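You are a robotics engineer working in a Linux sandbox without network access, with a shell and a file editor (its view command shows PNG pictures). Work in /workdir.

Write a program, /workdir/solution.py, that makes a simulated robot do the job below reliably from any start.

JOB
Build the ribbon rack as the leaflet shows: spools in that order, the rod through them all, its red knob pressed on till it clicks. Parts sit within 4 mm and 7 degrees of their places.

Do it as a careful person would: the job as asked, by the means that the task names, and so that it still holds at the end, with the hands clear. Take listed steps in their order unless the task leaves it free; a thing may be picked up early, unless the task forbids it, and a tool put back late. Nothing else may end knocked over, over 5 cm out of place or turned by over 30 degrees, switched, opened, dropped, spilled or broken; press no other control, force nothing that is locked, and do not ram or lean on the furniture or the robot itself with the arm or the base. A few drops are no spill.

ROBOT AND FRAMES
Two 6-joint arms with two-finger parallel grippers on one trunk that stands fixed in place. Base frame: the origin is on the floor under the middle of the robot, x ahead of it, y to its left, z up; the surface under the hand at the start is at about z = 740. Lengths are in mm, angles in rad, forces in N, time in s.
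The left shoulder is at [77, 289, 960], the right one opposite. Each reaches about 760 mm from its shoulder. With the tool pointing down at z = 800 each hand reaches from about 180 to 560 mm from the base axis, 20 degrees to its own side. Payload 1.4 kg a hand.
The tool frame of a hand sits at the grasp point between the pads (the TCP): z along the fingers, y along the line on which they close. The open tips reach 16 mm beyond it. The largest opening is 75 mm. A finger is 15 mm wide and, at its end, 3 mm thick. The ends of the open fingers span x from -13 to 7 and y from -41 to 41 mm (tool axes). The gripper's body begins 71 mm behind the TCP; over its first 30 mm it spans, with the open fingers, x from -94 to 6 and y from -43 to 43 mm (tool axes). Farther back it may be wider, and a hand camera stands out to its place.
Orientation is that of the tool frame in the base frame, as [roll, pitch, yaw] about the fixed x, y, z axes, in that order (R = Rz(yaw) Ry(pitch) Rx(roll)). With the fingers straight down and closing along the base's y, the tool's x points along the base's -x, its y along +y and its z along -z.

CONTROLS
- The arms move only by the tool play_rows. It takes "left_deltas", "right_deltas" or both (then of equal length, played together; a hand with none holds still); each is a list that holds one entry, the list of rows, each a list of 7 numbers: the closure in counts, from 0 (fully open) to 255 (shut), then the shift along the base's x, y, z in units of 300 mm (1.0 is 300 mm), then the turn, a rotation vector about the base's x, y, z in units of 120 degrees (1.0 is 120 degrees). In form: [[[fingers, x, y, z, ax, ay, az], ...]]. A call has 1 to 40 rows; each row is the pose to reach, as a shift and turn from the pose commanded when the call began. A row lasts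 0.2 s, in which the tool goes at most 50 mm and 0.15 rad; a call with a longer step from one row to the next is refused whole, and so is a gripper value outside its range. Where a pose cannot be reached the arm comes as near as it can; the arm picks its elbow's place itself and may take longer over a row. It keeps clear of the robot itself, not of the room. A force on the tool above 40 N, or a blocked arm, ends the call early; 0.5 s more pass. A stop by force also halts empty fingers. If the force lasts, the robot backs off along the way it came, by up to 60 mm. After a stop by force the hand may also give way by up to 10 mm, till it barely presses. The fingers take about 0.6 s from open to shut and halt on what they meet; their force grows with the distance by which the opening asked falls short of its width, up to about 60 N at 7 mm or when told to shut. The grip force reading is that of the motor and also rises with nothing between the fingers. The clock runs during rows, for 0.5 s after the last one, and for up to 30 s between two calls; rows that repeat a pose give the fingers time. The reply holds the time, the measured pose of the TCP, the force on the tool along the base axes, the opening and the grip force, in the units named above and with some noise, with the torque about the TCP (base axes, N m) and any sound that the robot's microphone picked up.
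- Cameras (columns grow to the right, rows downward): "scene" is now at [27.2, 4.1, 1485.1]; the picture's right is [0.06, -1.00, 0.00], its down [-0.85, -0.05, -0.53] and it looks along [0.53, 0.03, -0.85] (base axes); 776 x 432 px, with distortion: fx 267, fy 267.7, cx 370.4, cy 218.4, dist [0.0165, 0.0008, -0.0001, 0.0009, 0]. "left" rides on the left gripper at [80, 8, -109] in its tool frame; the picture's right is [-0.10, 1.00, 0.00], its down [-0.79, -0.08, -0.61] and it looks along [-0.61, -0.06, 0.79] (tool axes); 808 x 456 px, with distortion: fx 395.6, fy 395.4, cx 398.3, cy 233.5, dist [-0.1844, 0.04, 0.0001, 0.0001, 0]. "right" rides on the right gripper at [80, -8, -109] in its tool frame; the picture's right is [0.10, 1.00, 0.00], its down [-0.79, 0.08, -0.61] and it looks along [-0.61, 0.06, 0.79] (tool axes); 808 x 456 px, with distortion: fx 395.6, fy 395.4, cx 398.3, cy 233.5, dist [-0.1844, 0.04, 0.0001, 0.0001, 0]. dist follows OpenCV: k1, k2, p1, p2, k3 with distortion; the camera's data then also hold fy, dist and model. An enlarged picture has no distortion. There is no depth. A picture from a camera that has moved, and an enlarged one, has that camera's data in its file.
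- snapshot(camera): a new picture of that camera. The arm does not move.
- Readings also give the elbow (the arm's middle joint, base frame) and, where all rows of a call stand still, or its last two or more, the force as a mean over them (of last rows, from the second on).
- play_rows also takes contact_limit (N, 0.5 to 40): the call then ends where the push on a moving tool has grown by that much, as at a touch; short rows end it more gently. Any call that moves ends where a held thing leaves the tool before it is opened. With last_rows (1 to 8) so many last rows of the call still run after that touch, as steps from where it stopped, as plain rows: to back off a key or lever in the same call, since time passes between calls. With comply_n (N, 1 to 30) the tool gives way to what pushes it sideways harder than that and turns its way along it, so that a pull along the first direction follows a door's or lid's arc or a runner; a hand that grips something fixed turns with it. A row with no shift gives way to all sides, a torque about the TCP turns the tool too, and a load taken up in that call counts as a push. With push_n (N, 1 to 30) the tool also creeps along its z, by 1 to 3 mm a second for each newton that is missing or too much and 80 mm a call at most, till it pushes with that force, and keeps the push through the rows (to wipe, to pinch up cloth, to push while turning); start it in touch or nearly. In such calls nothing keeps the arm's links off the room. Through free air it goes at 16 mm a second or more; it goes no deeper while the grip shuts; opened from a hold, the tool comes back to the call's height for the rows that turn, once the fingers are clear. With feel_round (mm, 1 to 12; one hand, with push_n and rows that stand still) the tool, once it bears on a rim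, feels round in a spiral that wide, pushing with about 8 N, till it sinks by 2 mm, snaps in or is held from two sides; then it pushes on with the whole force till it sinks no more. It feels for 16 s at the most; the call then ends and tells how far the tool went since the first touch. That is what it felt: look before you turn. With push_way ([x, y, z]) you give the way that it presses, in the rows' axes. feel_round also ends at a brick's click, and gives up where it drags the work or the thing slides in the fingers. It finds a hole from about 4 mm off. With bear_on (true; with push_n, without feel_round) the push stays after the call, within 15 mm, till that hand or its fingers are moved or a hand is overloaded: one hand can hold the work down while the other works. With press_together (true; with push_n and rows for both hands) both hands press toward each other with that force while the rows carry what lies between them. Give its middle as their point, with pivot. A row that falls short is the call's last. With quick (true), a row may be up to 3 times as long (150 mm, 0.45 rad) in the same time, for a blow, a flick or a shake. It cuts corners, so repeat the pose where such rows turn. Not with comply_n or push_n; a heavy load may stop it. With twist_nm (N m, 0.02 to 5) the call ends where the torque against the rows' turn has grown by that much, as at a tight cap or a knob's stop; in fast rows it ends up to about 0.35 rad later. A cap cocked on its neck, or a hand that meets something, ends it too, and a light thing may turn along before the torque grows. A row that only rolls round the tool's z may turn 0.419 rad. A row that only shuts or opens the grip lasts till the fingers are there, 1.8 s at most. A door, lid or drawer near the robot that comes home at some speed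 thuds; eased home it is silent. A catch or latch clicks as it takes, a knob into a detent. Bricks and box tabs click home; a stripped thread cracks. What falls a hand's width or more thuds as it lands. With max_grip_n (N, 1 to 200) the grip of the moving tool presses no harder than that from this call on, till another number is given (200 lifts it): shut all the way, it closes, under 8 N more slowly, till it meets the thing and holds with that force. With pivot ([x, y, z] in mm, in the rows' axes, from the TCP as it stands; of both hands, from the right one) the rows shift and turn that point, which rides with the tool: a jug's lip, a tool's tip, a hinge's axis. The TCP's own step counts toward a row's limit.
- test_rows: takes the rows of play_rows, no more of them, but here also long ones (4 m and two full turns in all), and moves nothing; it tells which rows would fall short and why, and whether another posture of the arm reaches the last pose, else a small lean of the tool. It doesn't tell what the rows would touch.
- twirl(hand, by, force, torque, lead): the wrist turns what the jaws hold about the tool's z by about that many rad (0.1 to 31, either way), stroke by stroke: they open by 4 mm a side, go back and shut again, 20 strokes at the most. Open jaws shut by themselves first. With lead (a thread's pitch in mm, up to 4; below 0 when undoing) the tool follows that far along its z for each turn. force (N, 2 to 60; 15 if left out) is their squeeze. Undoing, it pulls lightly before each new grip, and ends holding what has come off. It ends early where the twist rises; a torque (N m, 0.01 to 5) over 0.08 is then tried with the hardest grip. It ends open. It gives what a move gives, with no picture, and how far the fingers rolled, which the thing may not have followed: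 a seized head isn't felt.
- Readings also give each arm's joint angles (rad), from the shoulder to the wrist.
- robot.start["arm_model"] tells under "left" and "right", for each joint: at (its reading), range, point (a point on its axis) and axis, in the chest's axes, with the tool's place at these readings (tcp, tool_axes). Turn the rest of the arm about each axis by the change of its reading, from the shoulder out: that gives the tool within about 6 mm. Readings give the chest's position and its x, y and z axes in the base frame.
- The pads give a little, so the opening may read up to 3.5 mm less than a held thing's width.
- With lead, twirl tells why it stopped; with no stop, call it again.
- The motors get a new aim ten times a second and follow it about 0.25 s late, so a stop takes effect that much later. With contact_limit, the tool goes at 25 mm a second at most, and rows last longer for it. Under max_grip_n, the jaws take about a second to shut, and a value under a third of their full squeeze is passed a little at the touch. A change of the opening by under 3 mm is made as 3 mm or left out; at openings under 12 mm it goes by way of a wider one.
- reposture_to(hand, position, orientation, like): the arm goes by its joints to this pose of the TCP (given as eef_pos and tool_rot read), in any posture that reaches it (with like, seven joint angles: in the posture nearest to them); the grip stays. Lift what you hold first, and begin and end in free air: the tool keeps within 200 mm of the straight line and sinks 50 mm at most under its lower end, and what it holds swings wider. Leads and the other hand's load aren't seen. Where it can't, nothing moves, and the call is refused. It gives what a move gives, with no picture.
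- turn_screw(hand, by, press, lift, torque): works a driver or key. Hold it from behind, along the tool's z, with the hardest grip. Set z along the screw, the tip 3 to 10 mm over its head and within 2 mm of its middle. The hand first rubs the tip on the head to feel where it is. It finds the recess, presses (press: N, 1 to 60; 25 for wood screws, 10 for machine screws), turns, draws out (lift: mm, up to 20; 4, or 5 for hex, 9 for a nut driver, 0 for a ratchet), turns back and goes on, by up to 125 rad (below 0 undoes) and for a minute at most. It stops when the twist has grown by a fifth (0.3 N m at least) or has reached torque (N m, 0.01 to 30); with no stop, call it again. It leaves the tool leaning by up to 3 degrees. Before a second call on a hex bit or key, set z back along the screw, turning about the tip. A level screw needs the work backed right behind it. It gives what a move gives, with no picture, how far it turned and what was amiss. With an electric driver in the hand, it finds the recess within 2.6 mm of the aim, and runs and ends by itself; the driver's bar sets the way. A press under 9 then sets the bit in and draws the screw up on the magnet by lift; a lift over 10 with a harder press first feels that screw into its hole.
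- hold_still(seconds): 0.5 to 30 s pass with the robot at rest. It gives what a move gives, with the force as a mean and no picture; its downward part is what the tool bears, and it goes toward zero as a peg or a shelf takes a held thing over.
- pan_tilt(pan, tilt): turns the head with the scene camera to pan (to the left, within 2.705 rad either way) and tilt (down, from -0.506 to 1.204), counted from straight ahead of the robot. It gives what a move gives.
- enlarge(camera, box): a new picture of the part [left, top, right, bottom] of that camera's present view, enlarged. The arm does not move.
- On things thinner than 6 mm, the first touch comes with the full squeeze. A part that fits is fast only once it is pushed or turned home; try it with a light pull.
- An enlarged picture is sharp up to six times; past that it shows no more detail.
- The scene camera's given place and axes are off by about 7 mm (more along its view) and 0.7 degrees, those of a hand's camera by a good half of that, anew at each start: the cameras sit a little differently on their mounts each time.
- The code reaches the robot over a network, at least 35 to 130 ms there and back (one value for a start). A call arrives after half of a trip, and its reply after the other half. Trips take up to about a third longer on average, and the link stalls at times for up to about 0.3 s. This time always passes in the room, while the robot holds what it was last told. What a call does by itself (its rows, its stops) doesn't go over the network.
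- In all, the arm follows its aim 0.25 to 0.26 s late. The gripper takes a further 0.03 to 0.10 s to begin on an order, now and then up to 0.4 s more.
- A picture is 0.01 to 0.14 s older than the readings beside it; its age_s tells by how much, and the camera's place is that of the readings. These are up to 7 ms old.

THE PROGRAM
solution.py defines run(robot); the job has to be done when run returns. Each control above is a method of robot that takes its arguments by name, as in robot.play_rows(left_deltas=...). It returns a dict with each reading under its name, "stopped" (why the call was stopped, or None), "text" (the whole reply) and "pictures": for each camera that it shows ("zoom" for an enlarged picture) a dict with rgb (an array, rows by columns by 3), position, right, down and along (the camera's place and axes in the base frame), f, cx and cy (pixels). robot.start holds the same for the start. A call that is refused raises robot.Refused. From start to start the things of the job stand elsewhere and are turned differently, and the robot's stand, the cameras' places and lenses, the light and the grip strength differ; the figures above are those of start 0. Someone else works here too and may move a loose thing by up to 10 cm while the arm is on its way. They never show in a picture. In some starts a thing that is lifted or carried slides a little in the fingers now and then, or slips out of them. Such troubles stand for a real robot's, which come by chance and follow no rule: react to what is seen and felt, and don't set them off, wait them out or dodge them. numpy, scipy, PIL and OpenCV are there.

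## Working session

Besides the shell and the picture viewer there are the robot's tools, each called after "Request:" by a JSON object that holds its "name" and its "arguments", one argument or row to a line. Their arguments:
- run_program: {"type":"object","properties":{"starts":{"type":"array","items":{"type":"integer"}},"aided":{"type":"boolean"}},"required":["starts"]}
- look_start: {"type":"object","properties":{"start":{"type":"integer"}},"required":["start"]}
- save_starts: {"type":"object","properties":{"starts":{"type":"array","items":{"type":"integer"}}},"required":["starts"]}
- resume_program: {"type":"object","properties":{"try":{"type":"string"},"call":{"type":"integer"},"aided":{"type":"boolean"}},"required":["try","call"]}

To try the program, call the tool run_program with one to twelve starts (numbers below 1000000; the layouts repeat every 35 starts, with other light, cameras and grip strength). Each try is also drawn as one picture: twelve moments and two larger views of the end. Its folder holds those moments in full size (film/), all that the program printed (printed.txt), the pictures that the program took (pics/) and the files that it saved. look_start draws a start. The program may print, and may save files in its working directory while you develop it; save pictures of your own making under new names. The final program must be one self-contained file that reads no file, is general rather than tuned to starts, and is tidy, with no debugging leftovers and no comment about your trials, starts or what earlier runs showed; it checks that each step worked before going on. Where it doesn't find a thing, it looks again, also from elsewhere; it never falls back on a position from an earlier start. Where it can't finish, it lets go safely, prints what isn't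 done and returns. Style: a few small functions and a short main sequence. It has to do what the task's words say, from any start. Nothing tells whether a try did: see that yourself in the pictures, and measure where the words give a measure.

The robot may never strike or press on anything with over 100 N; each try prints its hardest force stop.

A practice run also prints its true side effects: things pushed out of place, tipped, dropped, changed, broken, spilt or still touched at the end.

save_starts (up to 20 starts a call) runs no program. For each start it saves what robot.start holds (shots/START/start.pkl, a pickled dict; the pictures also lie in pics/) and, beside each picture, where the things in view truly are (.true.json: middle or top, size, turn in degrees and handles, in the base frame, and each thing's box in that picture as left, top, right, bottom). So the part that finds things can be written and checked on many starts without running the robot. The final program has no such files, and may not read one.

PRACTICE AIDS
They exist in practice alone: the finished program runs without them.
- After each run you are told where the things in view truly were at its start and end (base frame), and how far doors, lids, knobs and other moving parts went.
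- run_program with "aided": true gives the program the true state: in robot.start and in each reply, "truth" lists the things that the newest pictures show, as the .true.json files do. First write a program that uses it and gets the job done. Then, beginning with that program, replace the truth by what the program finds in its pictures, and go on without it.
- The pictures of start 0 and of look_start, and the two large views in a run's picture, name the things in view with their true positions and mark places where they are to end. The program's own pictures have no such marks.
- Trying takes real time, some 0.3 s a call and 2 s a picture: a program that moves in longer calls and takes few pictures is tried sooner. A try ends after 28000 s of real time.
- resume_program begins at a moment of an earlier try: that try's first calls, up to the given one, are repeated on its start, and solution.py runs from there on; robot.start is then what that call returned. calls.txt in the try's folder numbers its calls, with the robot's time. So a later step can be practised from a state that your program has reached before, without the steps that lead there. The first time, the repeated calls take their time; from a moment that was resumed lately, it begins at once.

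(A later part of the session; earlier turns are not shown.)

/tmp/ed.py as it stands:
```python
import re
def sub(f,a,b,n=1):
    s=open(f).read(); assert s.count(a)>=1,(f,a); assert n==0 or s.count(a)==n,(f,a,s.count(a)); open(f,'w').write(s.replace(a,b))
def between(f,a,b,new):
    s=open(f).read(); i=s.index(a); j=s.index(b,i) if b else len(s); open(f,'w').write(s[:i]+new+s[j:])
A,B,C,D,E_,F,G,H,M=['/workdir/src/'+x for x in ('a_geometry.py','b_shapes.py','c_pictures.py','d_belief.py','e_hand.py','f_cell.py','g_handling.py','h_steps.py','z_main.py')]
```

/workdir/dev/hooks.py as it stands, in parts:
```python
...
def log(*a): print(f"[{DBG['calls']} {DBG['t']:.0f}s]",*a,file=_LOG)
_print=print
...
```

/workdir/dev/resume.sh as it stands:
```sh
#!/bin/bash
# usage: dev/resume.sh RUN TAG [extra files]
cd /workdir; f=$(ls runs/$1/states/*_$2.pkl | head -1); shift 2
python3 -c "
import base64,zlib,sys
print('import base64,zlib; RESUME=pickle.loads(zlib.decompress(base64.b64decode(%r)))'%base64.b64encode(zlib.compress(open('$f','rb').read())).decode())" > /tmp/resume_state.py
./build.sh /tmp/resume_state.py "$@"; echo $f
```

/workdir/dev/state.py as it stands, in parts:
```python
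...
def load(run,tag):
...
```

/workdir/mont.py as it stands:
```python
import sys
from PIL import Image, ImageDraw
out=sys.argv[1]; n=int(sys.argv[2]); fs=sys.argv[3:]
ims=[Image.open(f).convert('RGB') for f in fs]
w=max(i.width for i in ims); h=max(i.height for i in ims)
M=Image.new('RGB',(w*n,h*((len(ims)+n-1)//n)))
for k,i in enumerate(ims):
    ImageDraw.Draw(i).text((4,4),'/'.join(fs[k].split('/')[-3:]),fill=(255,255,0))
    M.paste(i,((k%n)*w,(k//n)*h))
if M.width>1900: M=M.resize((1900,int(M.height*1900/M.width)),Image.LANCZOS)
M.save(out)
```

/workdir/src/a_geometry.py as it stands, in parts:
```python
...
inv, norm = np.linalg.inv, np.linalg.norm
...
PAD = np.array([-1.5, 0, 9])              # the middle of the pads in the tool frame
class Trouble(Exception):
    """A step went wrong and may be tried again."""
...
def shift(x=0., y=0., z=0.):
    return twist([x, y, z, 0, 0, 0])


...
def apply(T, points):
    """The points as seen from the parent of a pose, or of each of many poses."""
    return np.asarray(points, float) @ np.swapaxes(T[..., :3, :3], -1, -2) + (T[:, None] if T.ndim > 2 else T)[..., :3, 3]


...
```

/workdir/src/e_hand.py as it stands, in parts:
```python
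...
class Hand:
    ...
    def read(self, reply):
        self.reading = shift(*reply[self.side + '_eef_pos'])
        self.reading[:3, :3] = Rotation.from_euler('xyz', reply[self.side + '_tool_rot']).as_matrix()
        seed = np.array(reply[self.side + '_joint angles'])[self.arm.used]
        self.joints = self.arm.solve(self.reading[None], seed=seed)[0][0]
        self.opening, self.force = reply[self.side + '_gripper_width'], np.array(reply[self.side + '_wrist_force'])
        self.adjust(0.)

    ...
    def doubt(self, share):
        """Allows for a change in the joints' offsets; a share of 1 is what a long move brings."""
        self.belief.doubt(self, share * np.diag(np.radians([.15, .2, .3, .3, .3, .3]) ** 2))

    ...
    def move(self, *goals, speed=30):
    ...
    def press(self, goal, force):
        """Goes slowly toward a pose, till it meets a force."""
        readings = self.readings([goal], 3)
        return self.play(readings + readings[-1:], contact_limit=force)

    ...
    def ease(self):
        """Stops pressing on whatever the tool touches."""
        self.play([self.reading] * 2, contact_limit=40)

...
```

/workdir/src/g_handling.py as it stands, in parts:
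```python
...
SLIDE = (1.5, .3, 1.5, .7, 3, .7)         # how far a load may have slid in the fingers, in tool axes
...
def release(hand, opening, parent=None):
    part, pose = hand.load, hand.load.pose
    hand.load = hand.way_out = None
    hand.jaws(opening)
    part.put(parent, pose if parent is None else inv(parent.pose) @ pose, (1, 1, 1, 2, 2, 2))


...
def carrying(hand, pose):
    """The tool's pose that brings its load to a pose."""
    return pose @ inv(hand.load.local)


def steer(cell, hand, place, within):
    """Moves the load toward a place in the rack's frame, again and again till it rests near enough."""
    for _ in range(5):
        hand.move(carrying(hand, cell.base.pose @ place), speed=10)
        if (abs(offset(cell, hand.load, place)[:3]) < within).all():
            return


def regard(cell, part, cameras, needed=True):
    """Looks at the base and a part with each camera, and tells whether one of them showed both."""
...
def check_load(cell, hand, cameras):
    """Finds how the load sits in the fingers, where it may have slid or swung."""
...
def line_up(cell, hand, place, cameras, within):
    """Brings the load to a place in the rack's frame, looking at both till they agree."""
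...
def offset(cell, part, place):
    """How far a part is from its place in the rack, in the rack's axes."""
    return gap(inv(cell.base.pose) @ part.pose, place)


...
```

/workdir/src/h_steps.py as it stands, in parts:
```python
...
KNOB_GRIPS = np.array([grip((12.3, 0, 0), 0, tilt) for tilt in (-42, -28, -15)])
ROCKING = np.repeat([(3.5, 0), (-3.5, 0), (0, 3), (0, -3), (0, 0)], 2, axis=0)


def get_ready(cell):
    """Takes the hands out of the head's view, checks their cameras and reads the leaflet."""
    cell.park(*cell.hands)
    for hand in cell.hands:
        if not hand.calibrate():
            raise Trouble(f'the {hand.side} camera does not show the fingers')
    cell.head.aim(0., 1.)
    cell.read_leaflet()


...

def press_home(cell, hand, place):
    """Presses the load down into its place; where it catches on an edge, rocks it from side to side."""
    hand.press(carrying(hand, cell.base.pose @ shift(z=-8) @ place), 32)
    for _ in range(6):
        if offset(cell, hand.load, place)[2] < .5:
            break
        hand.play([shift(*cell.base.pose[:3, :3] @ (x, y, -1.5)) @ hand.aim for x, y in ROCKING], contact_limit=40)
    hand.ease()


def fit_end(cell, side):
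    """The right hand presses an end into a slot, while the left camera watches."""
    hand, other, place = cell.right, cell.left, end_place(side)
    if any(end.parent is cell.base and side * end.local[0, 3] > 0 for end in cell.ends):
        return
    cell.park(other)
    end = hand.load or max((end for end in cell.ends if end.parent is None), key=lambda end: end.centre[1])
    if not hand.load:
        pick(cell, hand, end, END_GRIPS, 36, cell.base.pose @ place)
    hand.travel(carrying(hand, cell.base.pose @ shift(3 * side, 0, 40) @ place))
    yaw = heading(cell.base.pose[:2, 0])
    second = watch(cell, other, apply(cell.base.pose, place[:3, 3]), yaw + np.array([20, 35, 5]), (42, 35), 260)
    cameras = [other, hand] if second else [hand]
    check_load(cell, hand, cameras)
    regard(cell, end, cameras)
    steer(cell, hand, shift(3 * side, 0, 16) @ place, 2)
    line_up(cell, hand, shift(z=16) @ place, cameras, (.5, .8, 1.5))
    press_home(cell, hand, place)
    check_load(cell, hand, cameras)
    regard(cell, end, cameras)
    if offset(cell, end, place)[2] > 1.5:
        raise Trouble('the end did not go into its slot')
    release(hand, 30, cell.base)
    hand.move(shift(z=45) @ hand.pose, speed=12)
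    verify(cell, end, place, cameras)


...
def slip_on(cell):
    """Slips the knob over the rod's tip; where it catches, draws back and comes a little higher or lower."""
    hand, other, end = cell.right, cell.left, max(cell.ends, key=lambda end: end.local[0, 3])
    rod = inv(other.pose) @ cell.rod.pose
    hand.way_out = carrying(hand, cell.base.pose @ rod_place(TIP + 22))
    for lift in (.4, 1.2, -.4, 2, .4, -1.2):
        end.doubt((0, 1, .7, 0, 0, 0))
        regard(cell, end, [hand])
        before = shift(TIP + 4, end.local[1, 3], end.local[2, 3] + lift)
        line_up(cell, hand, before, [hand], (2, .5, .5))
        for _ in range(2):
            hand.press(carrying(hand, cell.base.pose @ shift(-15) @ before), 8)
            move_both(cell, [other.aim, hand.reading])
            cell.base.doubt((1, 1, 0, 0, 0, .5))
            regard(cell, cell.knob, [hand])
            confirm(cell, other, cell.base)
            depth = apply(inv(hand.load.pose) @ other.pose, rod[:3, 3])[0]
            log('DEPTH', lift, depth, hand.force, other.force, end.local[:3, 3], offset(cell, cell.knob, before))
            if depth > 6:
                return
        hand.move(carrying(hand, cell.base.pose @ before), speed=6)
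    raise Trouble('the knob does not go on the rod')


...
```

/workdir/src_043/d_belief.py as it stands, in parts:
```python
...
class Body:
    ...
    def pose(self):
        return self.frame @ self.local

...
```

```bash
cd /workdir && awk '/>> fit_knob/{f=1} f' runs/045_start53/log.txt | grep -v -E "tint|offset" | head -50 | cut -c1-150; echo; awk '/>> fit_knob/{f=1} f' runs/045_start43/log.txt | grep -v -E "tint|offset" | head -16 | cut -c1-150
```

```text
[444 458s] >> fit_knob
[444 458s] >> bring_knob
[444 458s]   = choose ('right', 'knob', 1.76, 'z', array([ 4., -6., -7.]), 'yaw', -60, 'to', array([434.7, -45.4, 788. ]), array([ 3., -9.,  0.]))
[444 458s] >> fetch right knob  45
[448 464s]  look 233 right knob ok 0.81 0.19 [-4.5 -5.3  0.1 -1.2  0.3  0.3] chi 2
[450 466s]  look 234 right knob ok 0.75 -0.25 [ 0.   0.2 -0.5 -0.1 -0.2 -0.1] chi 0
[452 468s]  look 235 right knob ok 0.67 0.66 [-0.1  0.3  0.4 -0.3 -0.2 -0.3] chi 1
[454 469s]  look 236 right knob ok 0.65 0.64 [-0.1  0.1 -0.  -0.1 -0.  -0.1] chi 0
[456 472s]    grip right 20.5
[460 482s]  look 237 left knob ok 0.74 0.16 [ 5.9  2.3  6.5 -0.6 -1.2 -0.6] chi 3
[461 482s]  look 238 right knob ok 0.77 0.17 [ 0.9 -0.9  0.4  0.7  0.2  0. ] chi 1
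[462 482s]  look 239 left base ok 0.87 0.38 [-1.9  0.9 -0.8 -0.   0.1 -0. ] chi 1
[463 482s]  look 240 left knob ok 0.83 0.83 [-0.   0.1 -0.1 -0.3 -0.  -0. ] chi 1
[464 482s]  look 241 right base ok 0.86 0.38 [ 0.9  0.6 -0.3  0.4 -0.7  0.2] chi 3
[465 482s]  look 242 right knob ok 0.79 0.79 [-0.  -0.   0.1  0.2  0.1  0. ] chi 0
[467 485s]  look 243 left base ok 0.88 0.88 [-0.1  0.1  0.   0.   0.  -0. ] chi 0
[468 485s]  look 244 left knob ok 0.87 0.87 [-0.2 -0.5 -0.1 -0.2  0.  -0.1] chi 1
[469 485s]  look 245 right base ok 0.89 0.89 [-0.2  0.1 -0.   0.   0.1  0. ] chi 1
[470 485s]  look 246 right knob ok 0.79 0.79 [ 0.  -0.   0.1  0.1  0.   0.1] chi 0
[470 485s] >> take_hold left rod 
[474 492s]  look 247 left base ok 0.88 0.47 [-1.2 -1.5 -1.1 -0.1  0.1 -0.4] chi 2
[475 492s]  look 248 left rod ok 0.84 0.11 [-0.1  0.1 -0.1 -0.2 -0.1  0. ] chi 1
[477 494s]  look 249 left base ok 0.90 0.45 [ 0.3 -0.5  0.2  0.  -0.  -0. ] chi 1
[478 494s]  look 250 left rod ok 0.90 0.90 [-0.  -0.2 -0.  -0.  -0.   0. ] chi 0
[480 496s]  look 251 left base ok 0.87 0.50 [-0.1 -0.8  0.1 -0.1  0.  -0. ] chi 2
[481 496s]  look 252 left rod ok 0.89 0.89 [-0.  -0.1 -0.1 -0.  -0.   0. ] chi 0
[484 500s]    grip left 20.5
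[484 500s] >> slip_on
[485 500s]  look 253 right base ok 0.83 0.83 [ 0.6 -0.2  0.1  0.   0.   0. ] chi 13
[486 500s]  look 254 right end ok 0.82 0.82 [ 0.6 -0.2  0.1  0.2 -0.  -0.3] chi 5
[488 501s]  look 255 right base ok 0.88 0.88 [-0.7 -0.1 -0.6 -0.1  0.1  0.1] chi 1
[489 501s]  look 256 right knob ok 0.80 0.80 [-0.  -0.   0.1  0.1  0.   0. ] chi 0
[493 505s]  look 257 right base ok 0.88 0.87 [ 0.3  0.3 -0.  -0.  -0.  -0. ] chi 0
[494 505s]  look 258 right knob ok 0.78 0.78 [ 0.  -0.   0.1  0.1  0.   0. ] chi 0
[495 507s]    STOP play_rows stopped in row 6 (right hand): the force on the tool changed by as much as was asked; the commanded pose now lies on the 
[495 507s]    call {'contact_limit': 8} F [[0.7, -0.7, 0.7]]
[497 508s]  look 259 right base ok 0.88 0.48 [-0.1  0.1  0.2 -0.  -0.   0.1] chi 0
[498 508s]  look 260 right knob ok 0.59 0.59 [ 0.  -0.1  0.1  0.8  0.3  0. ] chi 5
[499 508s]  look 261 left base ok 0.88 0.39 [ 0.5  0.3  0.2  0.  -0.1 -0. ] chi 0
[499 508s] DEPTH 0.4 2.304951292010145 [ 1.2 -1.4  1.1] [-1.   0.6  2. ] [59.1  0.3 45.6] [-6.8 -0.7 -1.7 -0.  -0.  -0. ]
[500 511s]    call {'contact_limit': 8} F [[2.8, -6.4, -0.7]]
[502 512s]  look 262 right base ok 0.87 0.26 [-0.1  0.5 -0.  -0.  -0.1  0. ] chi 0
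[503 512s]  look 263 right knob FAIL 0.32 0.32 [ 0.   0.1 -0.2  0.4  0.1  0. ] chi 1
[503 512s] PRINT Trouble: the knob and the base are not both to be seen.
[503 512s] >> get_clear
[504 514s]    call {'contact_limit': 40} F [[0.0, 1.0, 1.3]]
[507 517s]    call {'contact_limit': 40} F [[-1.4, -1.0, 0.2]]
[512 529s]  look 264 head base ok 0.75 0.75 [26.3 -3.6  0.1  0.  -0.   7.1] chi 1
[512 529s] >> fit_knob
[512 529s] >> bring_knob

[484 553s] >> fit_knob
[484 553s] >> bring_knob
[484 553s]   = choose ('right', 'knob', 1.65, 'z', array([ 2., -7., -7.]), 'yaw', -75, 'to', array([ 424.8, -102.4,  788.2]), array([  2., -10.,   0.]
[484 553s] >> fetch right knob  45
[488 560s]  look 248 right knob ok 0.79 0.23 [-5.7 -3.4  1.5 -1.1  0.1  0.1] chi 2
[490 562s]  look 249 right knob FAIL -0.04 -0.06 [ 0.6 -1.7  4.2  0.  -0.3  0.3] chi 16
[490 562s] PRINT Trouble: the knob is not where it was expected.
[490 562s] >> get_clear
[491 563s]    call {'contact_limit': 40} F [[0.6, -0.7, 0.8]]
[492 564s]    call {'contact_limit': 40} F [[-0.1, 0.6, 1.4]]
[496 575s]  look 250 head base ok 0.79 0.79 [23.8 -3.7  0.1 -0.  -0.   5. ] chi 1
[497 575s]  look 251 head knob ok 0.81 0.66 [ 6.9 -4.6 -1.4  0.7  0.2 -0. ] chi 0
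[497 575s] >> fit_knob
[497 575s] >> bring_knob
[497 575s]   = choose ('right', 'knob', 1.41, 'z', array([ 4., -6., -7.]), 'yaw', -60, 'to', array([ 424.8, -101.9,  788.1]), array([  2., -10.,   0.]
[497 575s] >> fetch right knob  45
```

```bash
cd /workdir/runs && python3 /workdir/mont.py /tmp/m.png 2 045_start53/looks/258.jpg 045_start53/looks/263.jpg 045_start43/looks/248.jpg 045_start43/looks/249.jpg 043_start48/looks/224.jpg 043_start48/looks/225.jpg; grep -h DEPTH 045*/log.txt | cut -c1-130
```

```text
[466 544s] DEPTH 0.4 10.555945610867468 [ 1.4 -0.6 -1.3] [0.4 0.4 0.7] [59.   0.5 45.8] [-14.7  -0.7   0.    0.    0.   -0. ]
[567 648s] DEPTH 0.4 9.66623400467077 [ 1.   1.  -0.2] [-0.1  0.5  0.7] [59.   0.4 45.8] [-13.7  -0.3  -1.    0.    0.    0. ]
[519 537s] DEPTH 0.4 10.134695677450793 [ 1.   0.4 -0.4] [-0.9  0.  -0.7] [59.  -0.1 45.6] [-14.2  -0.2  -0.2  -0.   -0.   -0. ]
[520 577s] DEPTH 0.4 10.128902492462743 [-0.4 -1.  -1.1] [-1.1  0.4  0. ] [59.2 -0.1 45.4] [-13.9  -0.3  -0.2   0.    0.   -0. ]
[485 515s] DEPTH 0.4 10.554751612960644 [ 2.6 -0.7 -0.3] [0.  0.6 0.8] [59.1 -0.  45.3] [-15.   -0.2  -0.7   0.   -0.   -0. ]
[499 508s] DEPTH 0.4 2.304951292010145 [ 1.2 -1.4  1.1] [-1.   0.6  2. ] [59.1  0.3 45.6] [-6.8 -0.7 -1.7 -0.  -0.  -0. ]
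[561 574s] DEPTH 0.4 5.721999365766351 [ 0.7 -1.2 -1.4] [-0.2  0.6  0.9] [59.1  0.4 45.7] [-10.   -0.4  -1.1  -0.   -0.   -0. ]
[566 577s] DEPTH 0.4 9.9452942142008 [ 2.4  0.3 -0.3] [0.1 0.2 1.5] [59.1  0.4 45.7] [-14.2  -0.5  -0.8   0.   -0.    0. ]
[463 528s] DEPTH 0.4 9.162552220046791 [ 1.4 -0.1 -0.5] [ 0.3 -0.2  1.5] [59.  -0.2 45.7] [-14.    0.2  -0.2  -0.   -0.    0. ]
[466 533s] DEPTH 0.4 10.565426470916321 [ 2.2  0.  -1.7] [-0.7  0.6  0.5] [59.1  0.2 45.7] [-14.4  -0.4   0.1   0.    0.   -0. ]
[489 521s] DEPTH 0.4 10.065444039708126 [0.3 0.6 0.1] [0.1 0.4 0.7] [59.1  0.1 45.6] [-14.4  -0.4  -0.6  -0.   -0.    0. ]
[487 517s] DEPTH 0.4 9.885663091724524 [ 0.9 -0.2 -0.7] [-0.6 -0.4  0.1] [59.  -0.1 45.3] [-14.4  -0.5   0.2  -0.   -0.    0. ]
[527 609s] DEPTH 0.4 2.2025569640624667 [-0.9 -0.7  0.6] [-0.4  1.3  0.9] [58.9  0.1 45.4] [-8.   0.  -0.9 -0.  -0.  -0. ]
[532 613s] DEPTH 0.4 2.5656489670234066 [-0.3 -1.4  0.4] [0.2 0.5 2. ] [58.9  0.1 45.4] [-8.9  0.4 -0.8 -0.  -0.  -0. ]
[544 623s] DEPTH 1.2 2.5258510360152684 [ 1.4 -0.8 -0.9] [-1.3 -0.6  1.8] [59.   0.3 45.6] [-8.9  0.8 -0.6  0.  -0.  -0. ]
[549 627s] DEPTH 1.2 6.543066053005759 [-0.7 -0.9  0.4] [ 1.  -0.3  0.6] [59.   0.3 45.6] [-12.8   0.7  -0.6   0.   -0.   -0. ]
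```

View /tmp/m.png

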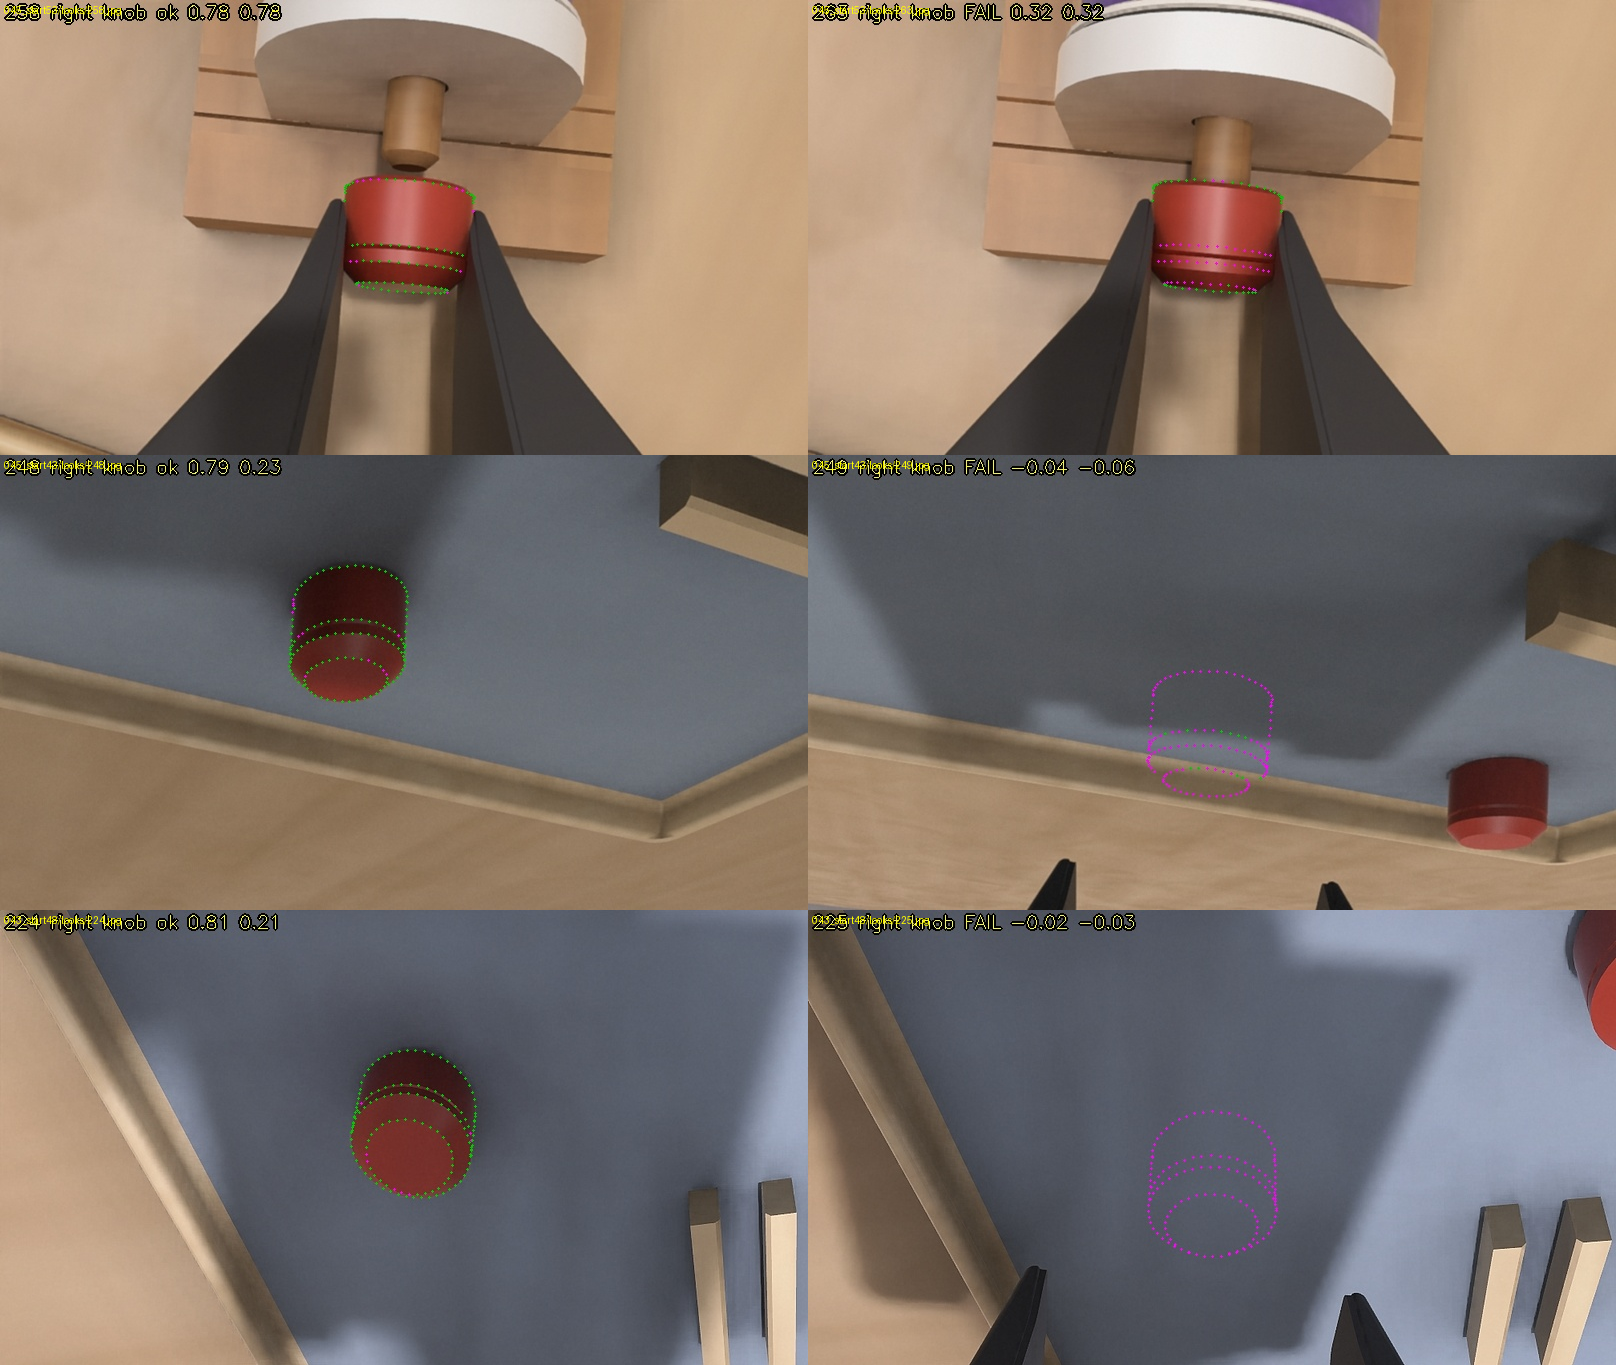

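```bash
cd /workdir && cat > /tmp/e2.py <<'E'
exec(open('/tmp/ed.py').read())
between(H,'ROCKING =','\n\ndef get_ready','')
between(H,'def press_home(','def fit_end(','''def press_home(cell, hand, place, cameras):
    """Lowers an end gently into its slot and presses it home; where it catches, lifts it and comes a little aside."""
    for aside in 2 * ((0, -.4), (0, -1), (-.5, -.4), (.5, -.4)):
        line_up(cell, hand, shift(*aside, 15) @ place, cameras, (.5, .8, 1.5))
        hand.press(carrying(hand, cell.base.pose @ shift(*aside) @ place), 20)
        if offset(cell, hand.load, place)[2] < 6:
            hand.press(carrying(hand, cell.base.pose @ shift(z=-8) @ place), 20)
            hand.ease()
            return
        hand.move(carrying(hand, cell.base.pose @ shift(z=16) @ place), speed=6)
        check_load(cell, hand, cameras)
    raise Trouble('the end does not go into its slot')


''')
between(H,'    line_up(cell, hand, shift(z=16) @ place, cameras, (.5, .8, 1.5))\n','    release(hand, 30','    press_home(cell, hand, place, cameras)\n')
sub(H,"""            cell.base.doubt((1, 1, 0, 0, 0, .5))
            regard(cell, cell.knob, [hand])
""","""            cell.base.doubt((1, 1, 0, 0, 0, .5))
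            cell.knob.doubt(np.multiply(.4, SLIDE), PAD)
            regard(cell, cell.knob, [hand], needed=False)
""")
sub(H,"""            depth = apply(inv(hand.load.pose) @ other.pose, rod[:3, 3])[0]
            log('DEPTH', lift, depth, hand.force, other.force, end.local[:3, 3], offset(cell, cell.knob, before))
            if depth > 6:
""","""            if apply(inv(cell.knob.pose) @ other.pose, tip)[0] > 6:
""")
sub(H,"    rod = inv(other.pose) @ cell.rod.pose\n","    tip = apply(inv(other.pose), cell.rod.pose[:3, 3])\n")
sub(H,"for lift in (.4,","for rise in (.4,"); sub(H,"end.local[2, 3] + lift)","end.local[2, 3] + rise)")
E
python3 /tmp/e2.py; sed -n '/^def press_home/,/^def fit_spool/p' src/h_steps.py; cat > /tmp/x.py <<'E'
_ph=press_home
def press_home(cell, hand, place, cams):
    out=[]
    for k in range(16):
        aside=(0,-.4)
        line_up(cell, hand, shift(*aside, 15) @ place, cams, (.5, .8, 1.5)); o0=offset(cell,hand.load,place)[:3]
        hand.press(carrying(hand, cell.base.pose @ shift(*aside) @ place), 20)
        _print(o0,offset(cell,hand.load,place)[:3],hand.force)
        hand.move(carrying(hand, cell.base.pose @ shift(z=16) @ place), speed=6)
        check_load(cell, hand, cams)
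        hand.move(carrying(hand, cell.base.pose @ shift(-3,0,40) @ place))
        steer(cell, hand, shift(-3, 0, 16) @ place, 2)
    _ph(cell,hand,place,cams)
def fit_spool(*a): raise SystemExit
_run2=run
def run(robot):
    try: _run2(robot)
    except SystemExit: pass
E
dev/resume.sh 045_start44 fit_end-1 /tmp/x.py
```

```text
def press_home(cell, hand, place, cameras):
    """Lowers an end gently into its slot and presses it home; where it catches, lifts it and comes a little aside."""
    for aside in 2 * ((0, -.4), (0, -1), (-.5, -.4), (.5, -.4)):
        line_up(cell, hand, shift(*aside, 15) @ place, cameras, (.5, .8, 1.5))
        hand.press(carrying(hand, cell.base.pose @ shift(*aside) @ place), 20)
        if offset(cell, hand.load, place)[2] < 6:
            hand.press(carrying(hand, cell.base.pose @ shift(z=-8) @ place), 20)
            hand.ease()
            return
        hand.move(carrying(hand, cell.base.pose @ shift(z=16) @ place), speed=6)
        check_load(cell, hand, cameras)
    raise Trouble('the end does not go into its slot')


def fit_end(cell, side):
    """The right hand presses an end into a slot, while the left camera watches."""
    hand, other, place = cell.right, cell.left, end_place(side)
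    if any(end.parent is cell.base and side * end.local[0, 3] > 0 for end in cell.ends):
        return
    cell.park(other)
    end = hand.load or max((end for end in cell.ends if end.parent is None), key=lambda end: end.centre[1])
    if not hand.load:
        pick(cell, hand, end, END_GRIPS, 36, cell.base.pose @ place)
    hand.travel(carrying(hand, cell.base.pose @ shift(3 * side, 0, 40) @ place))
    yaw = heading(cell.base.pose[:2, 0])
    second = watch(cell, other, apply(cell.base.pose, place[:3, 3]), yaw + np.array([20, 35, 5]), (42, 35), 260)
    cameras = [other, hand] if second else [hand]
    check_load(cell, hand, cameras)
    regard(cell, end, cameras)
    steer(cell, hand, shift(3 * side, 0, 16) @ place, 2)
    press_home(cell, hand, place, cameras)
    release(hand, 30, cell.base)
    hand.move(shift(z=45) @ hand.pose, speed=12)
    verify(cell, end, place, cameras)


def fit_spool(cell, k):
1583 solution.py
runs/045_start44/states/115_fit_end-1.pkl
```

Request:
{"name": "resume_program", "arguments": {
  "try": "045_start44",
  "call": 115,
  "aided": true
}}

```text
start 44: the program ran to its end; ended at 441 s after 404 calls; force stops 0; side effects: none; picture: runs/047_start44/film.png
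truly, at the start (base frame, mm): ribbon rack base middle [437.0, 91.0, 759.0], turned -8.0 degrees; red ribbon spool middle [485.0, 273.0, 773.0], turned -4.0 degrees; yellow ribbon spool middle [362.0, 382.0, 773.0], turned -4.0 degrees; teal ribbon spool middle [492.0, 373.0, 773.0], turned -4.0 degrees; purple ribbon spool middle [355.0, 282.0, 773.0], turned -4.0 degrees; white rack end middle [505.0, -115.0, 781.0], turned -83.0 degrees; white rack end middle [512.0, -174.0, 781.0], turned -83.0 degrees; wooden ribbon rod middle [373.0, -187.0, 760.0], turned -80.0 degrees; red end knob middle [470.0, -240.0, 754.0], turned -83.0 degrees; ribbon spool tray middle [423.0, 327.0, 749.0], turned -94.0 degrees; ribbon rod tray middle [442.0, -178.0, 748.0], turned -83.0 degrees
truly, at the end (base frame, mm): ribbon rack base middle [425.0, 73.0, 759.0], turned -70.0 degrees; red ribbon spool middle [485.0, 273.0, 773.0], turned -4.0 degrees; yellow ribbon spool middle [362.0, 382.0, 773.0], turned -4.0 degrees; teal ribbon spool middle [492.0, 373.0, 773.0], turned -4.0 degrees; purple ribbon spool middle [355.0, 282.0, 773.0], turned -4.0 degrees; white rack end middle [446.0, 18.0, 781.0], turned -70.0 degrees; white rack end middle [405.0, 129.0, 781.0], turned -70.0 degrees; wooden ribbon rod middle [373.0, -187.0, 760.0], turned -76.0 degrees; red end knob middle [470.0, -240.0, 754.0], turned -83.0 degrees; ribbon spool tray middle [423.0, 327.0, 749.0], turned -94.0 degrees; iron type holder middle [640.0, 290.0, 750.0], turned -90.0 degrees; ribbon rod tray middle [442.0, -178.0, 748.0], turned -83.0 degrees; roller handle middle [640.0, -211.0, 765.0], turned -90.0 degrees
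[ 0.4  0.1 14.1] [0.3 0.1 7.5] [-3.7 -1.8 10.5]
[ 0.2 -0.5 15.4] [-0.4 -0.2  2.5] [-0.7  0.5  0.4]
[ 0.5  0.1 15.6] [0.4 0.2 2.1] [ 0.4 -1.7  1.1]
[-0.  -0.5 15.4] [ 0.7 -0.2  7.3] [-3.6 -1.8 11.9]
[ 0.  -0.3 15.9] [-0.5 -0.5  1.3] [-0.6  0.4  0.8]
[ 0.3 -0.4 14. ] [-0.1  0.1  8.4] [-5.  -3.6 10.4]
[ 0.6 -0.  14.7] [ 1.9 -0.   7.4] [-4.5 -3.2 10.5]
[-0.2  0.1 16.1] [ 0.1 -0.6  7.8] [-6.4 -4.6 12.3]
[-0.3 -0.2 14.9] [ 0.  -0.   8.1] [-3.9 -1.7 11.9]
[-0.1 -1.1 15. ] [ 0.5 -0.3  1.1] [0. 0. 0.]
[-0.1 -0.3 15.5] [-0.1 -0.3  7.7] [-6.3 -5.7 10.3]
[-0.4 -0.4 15.8] [ 0.3 -0.2  7.8] [-2.9 -1.1 12. ]
[-0.1 -0.  14.8] [ 0.1 -0.4  7.7] [-3.2 -1.2 10.9]
[-0.2 -0.5 15. ] [ 0.1 -0.7  0.3] [1.2 2.4 0.5]
[ 0.2 -0.3 15.6] [-0.4  0.6  7.9] [-5.3 -4.5 10.2]
[ 0.6 -0.1 15.2] [ 0.7 -0.   1.3] [-1.1  0.   1.1]
```

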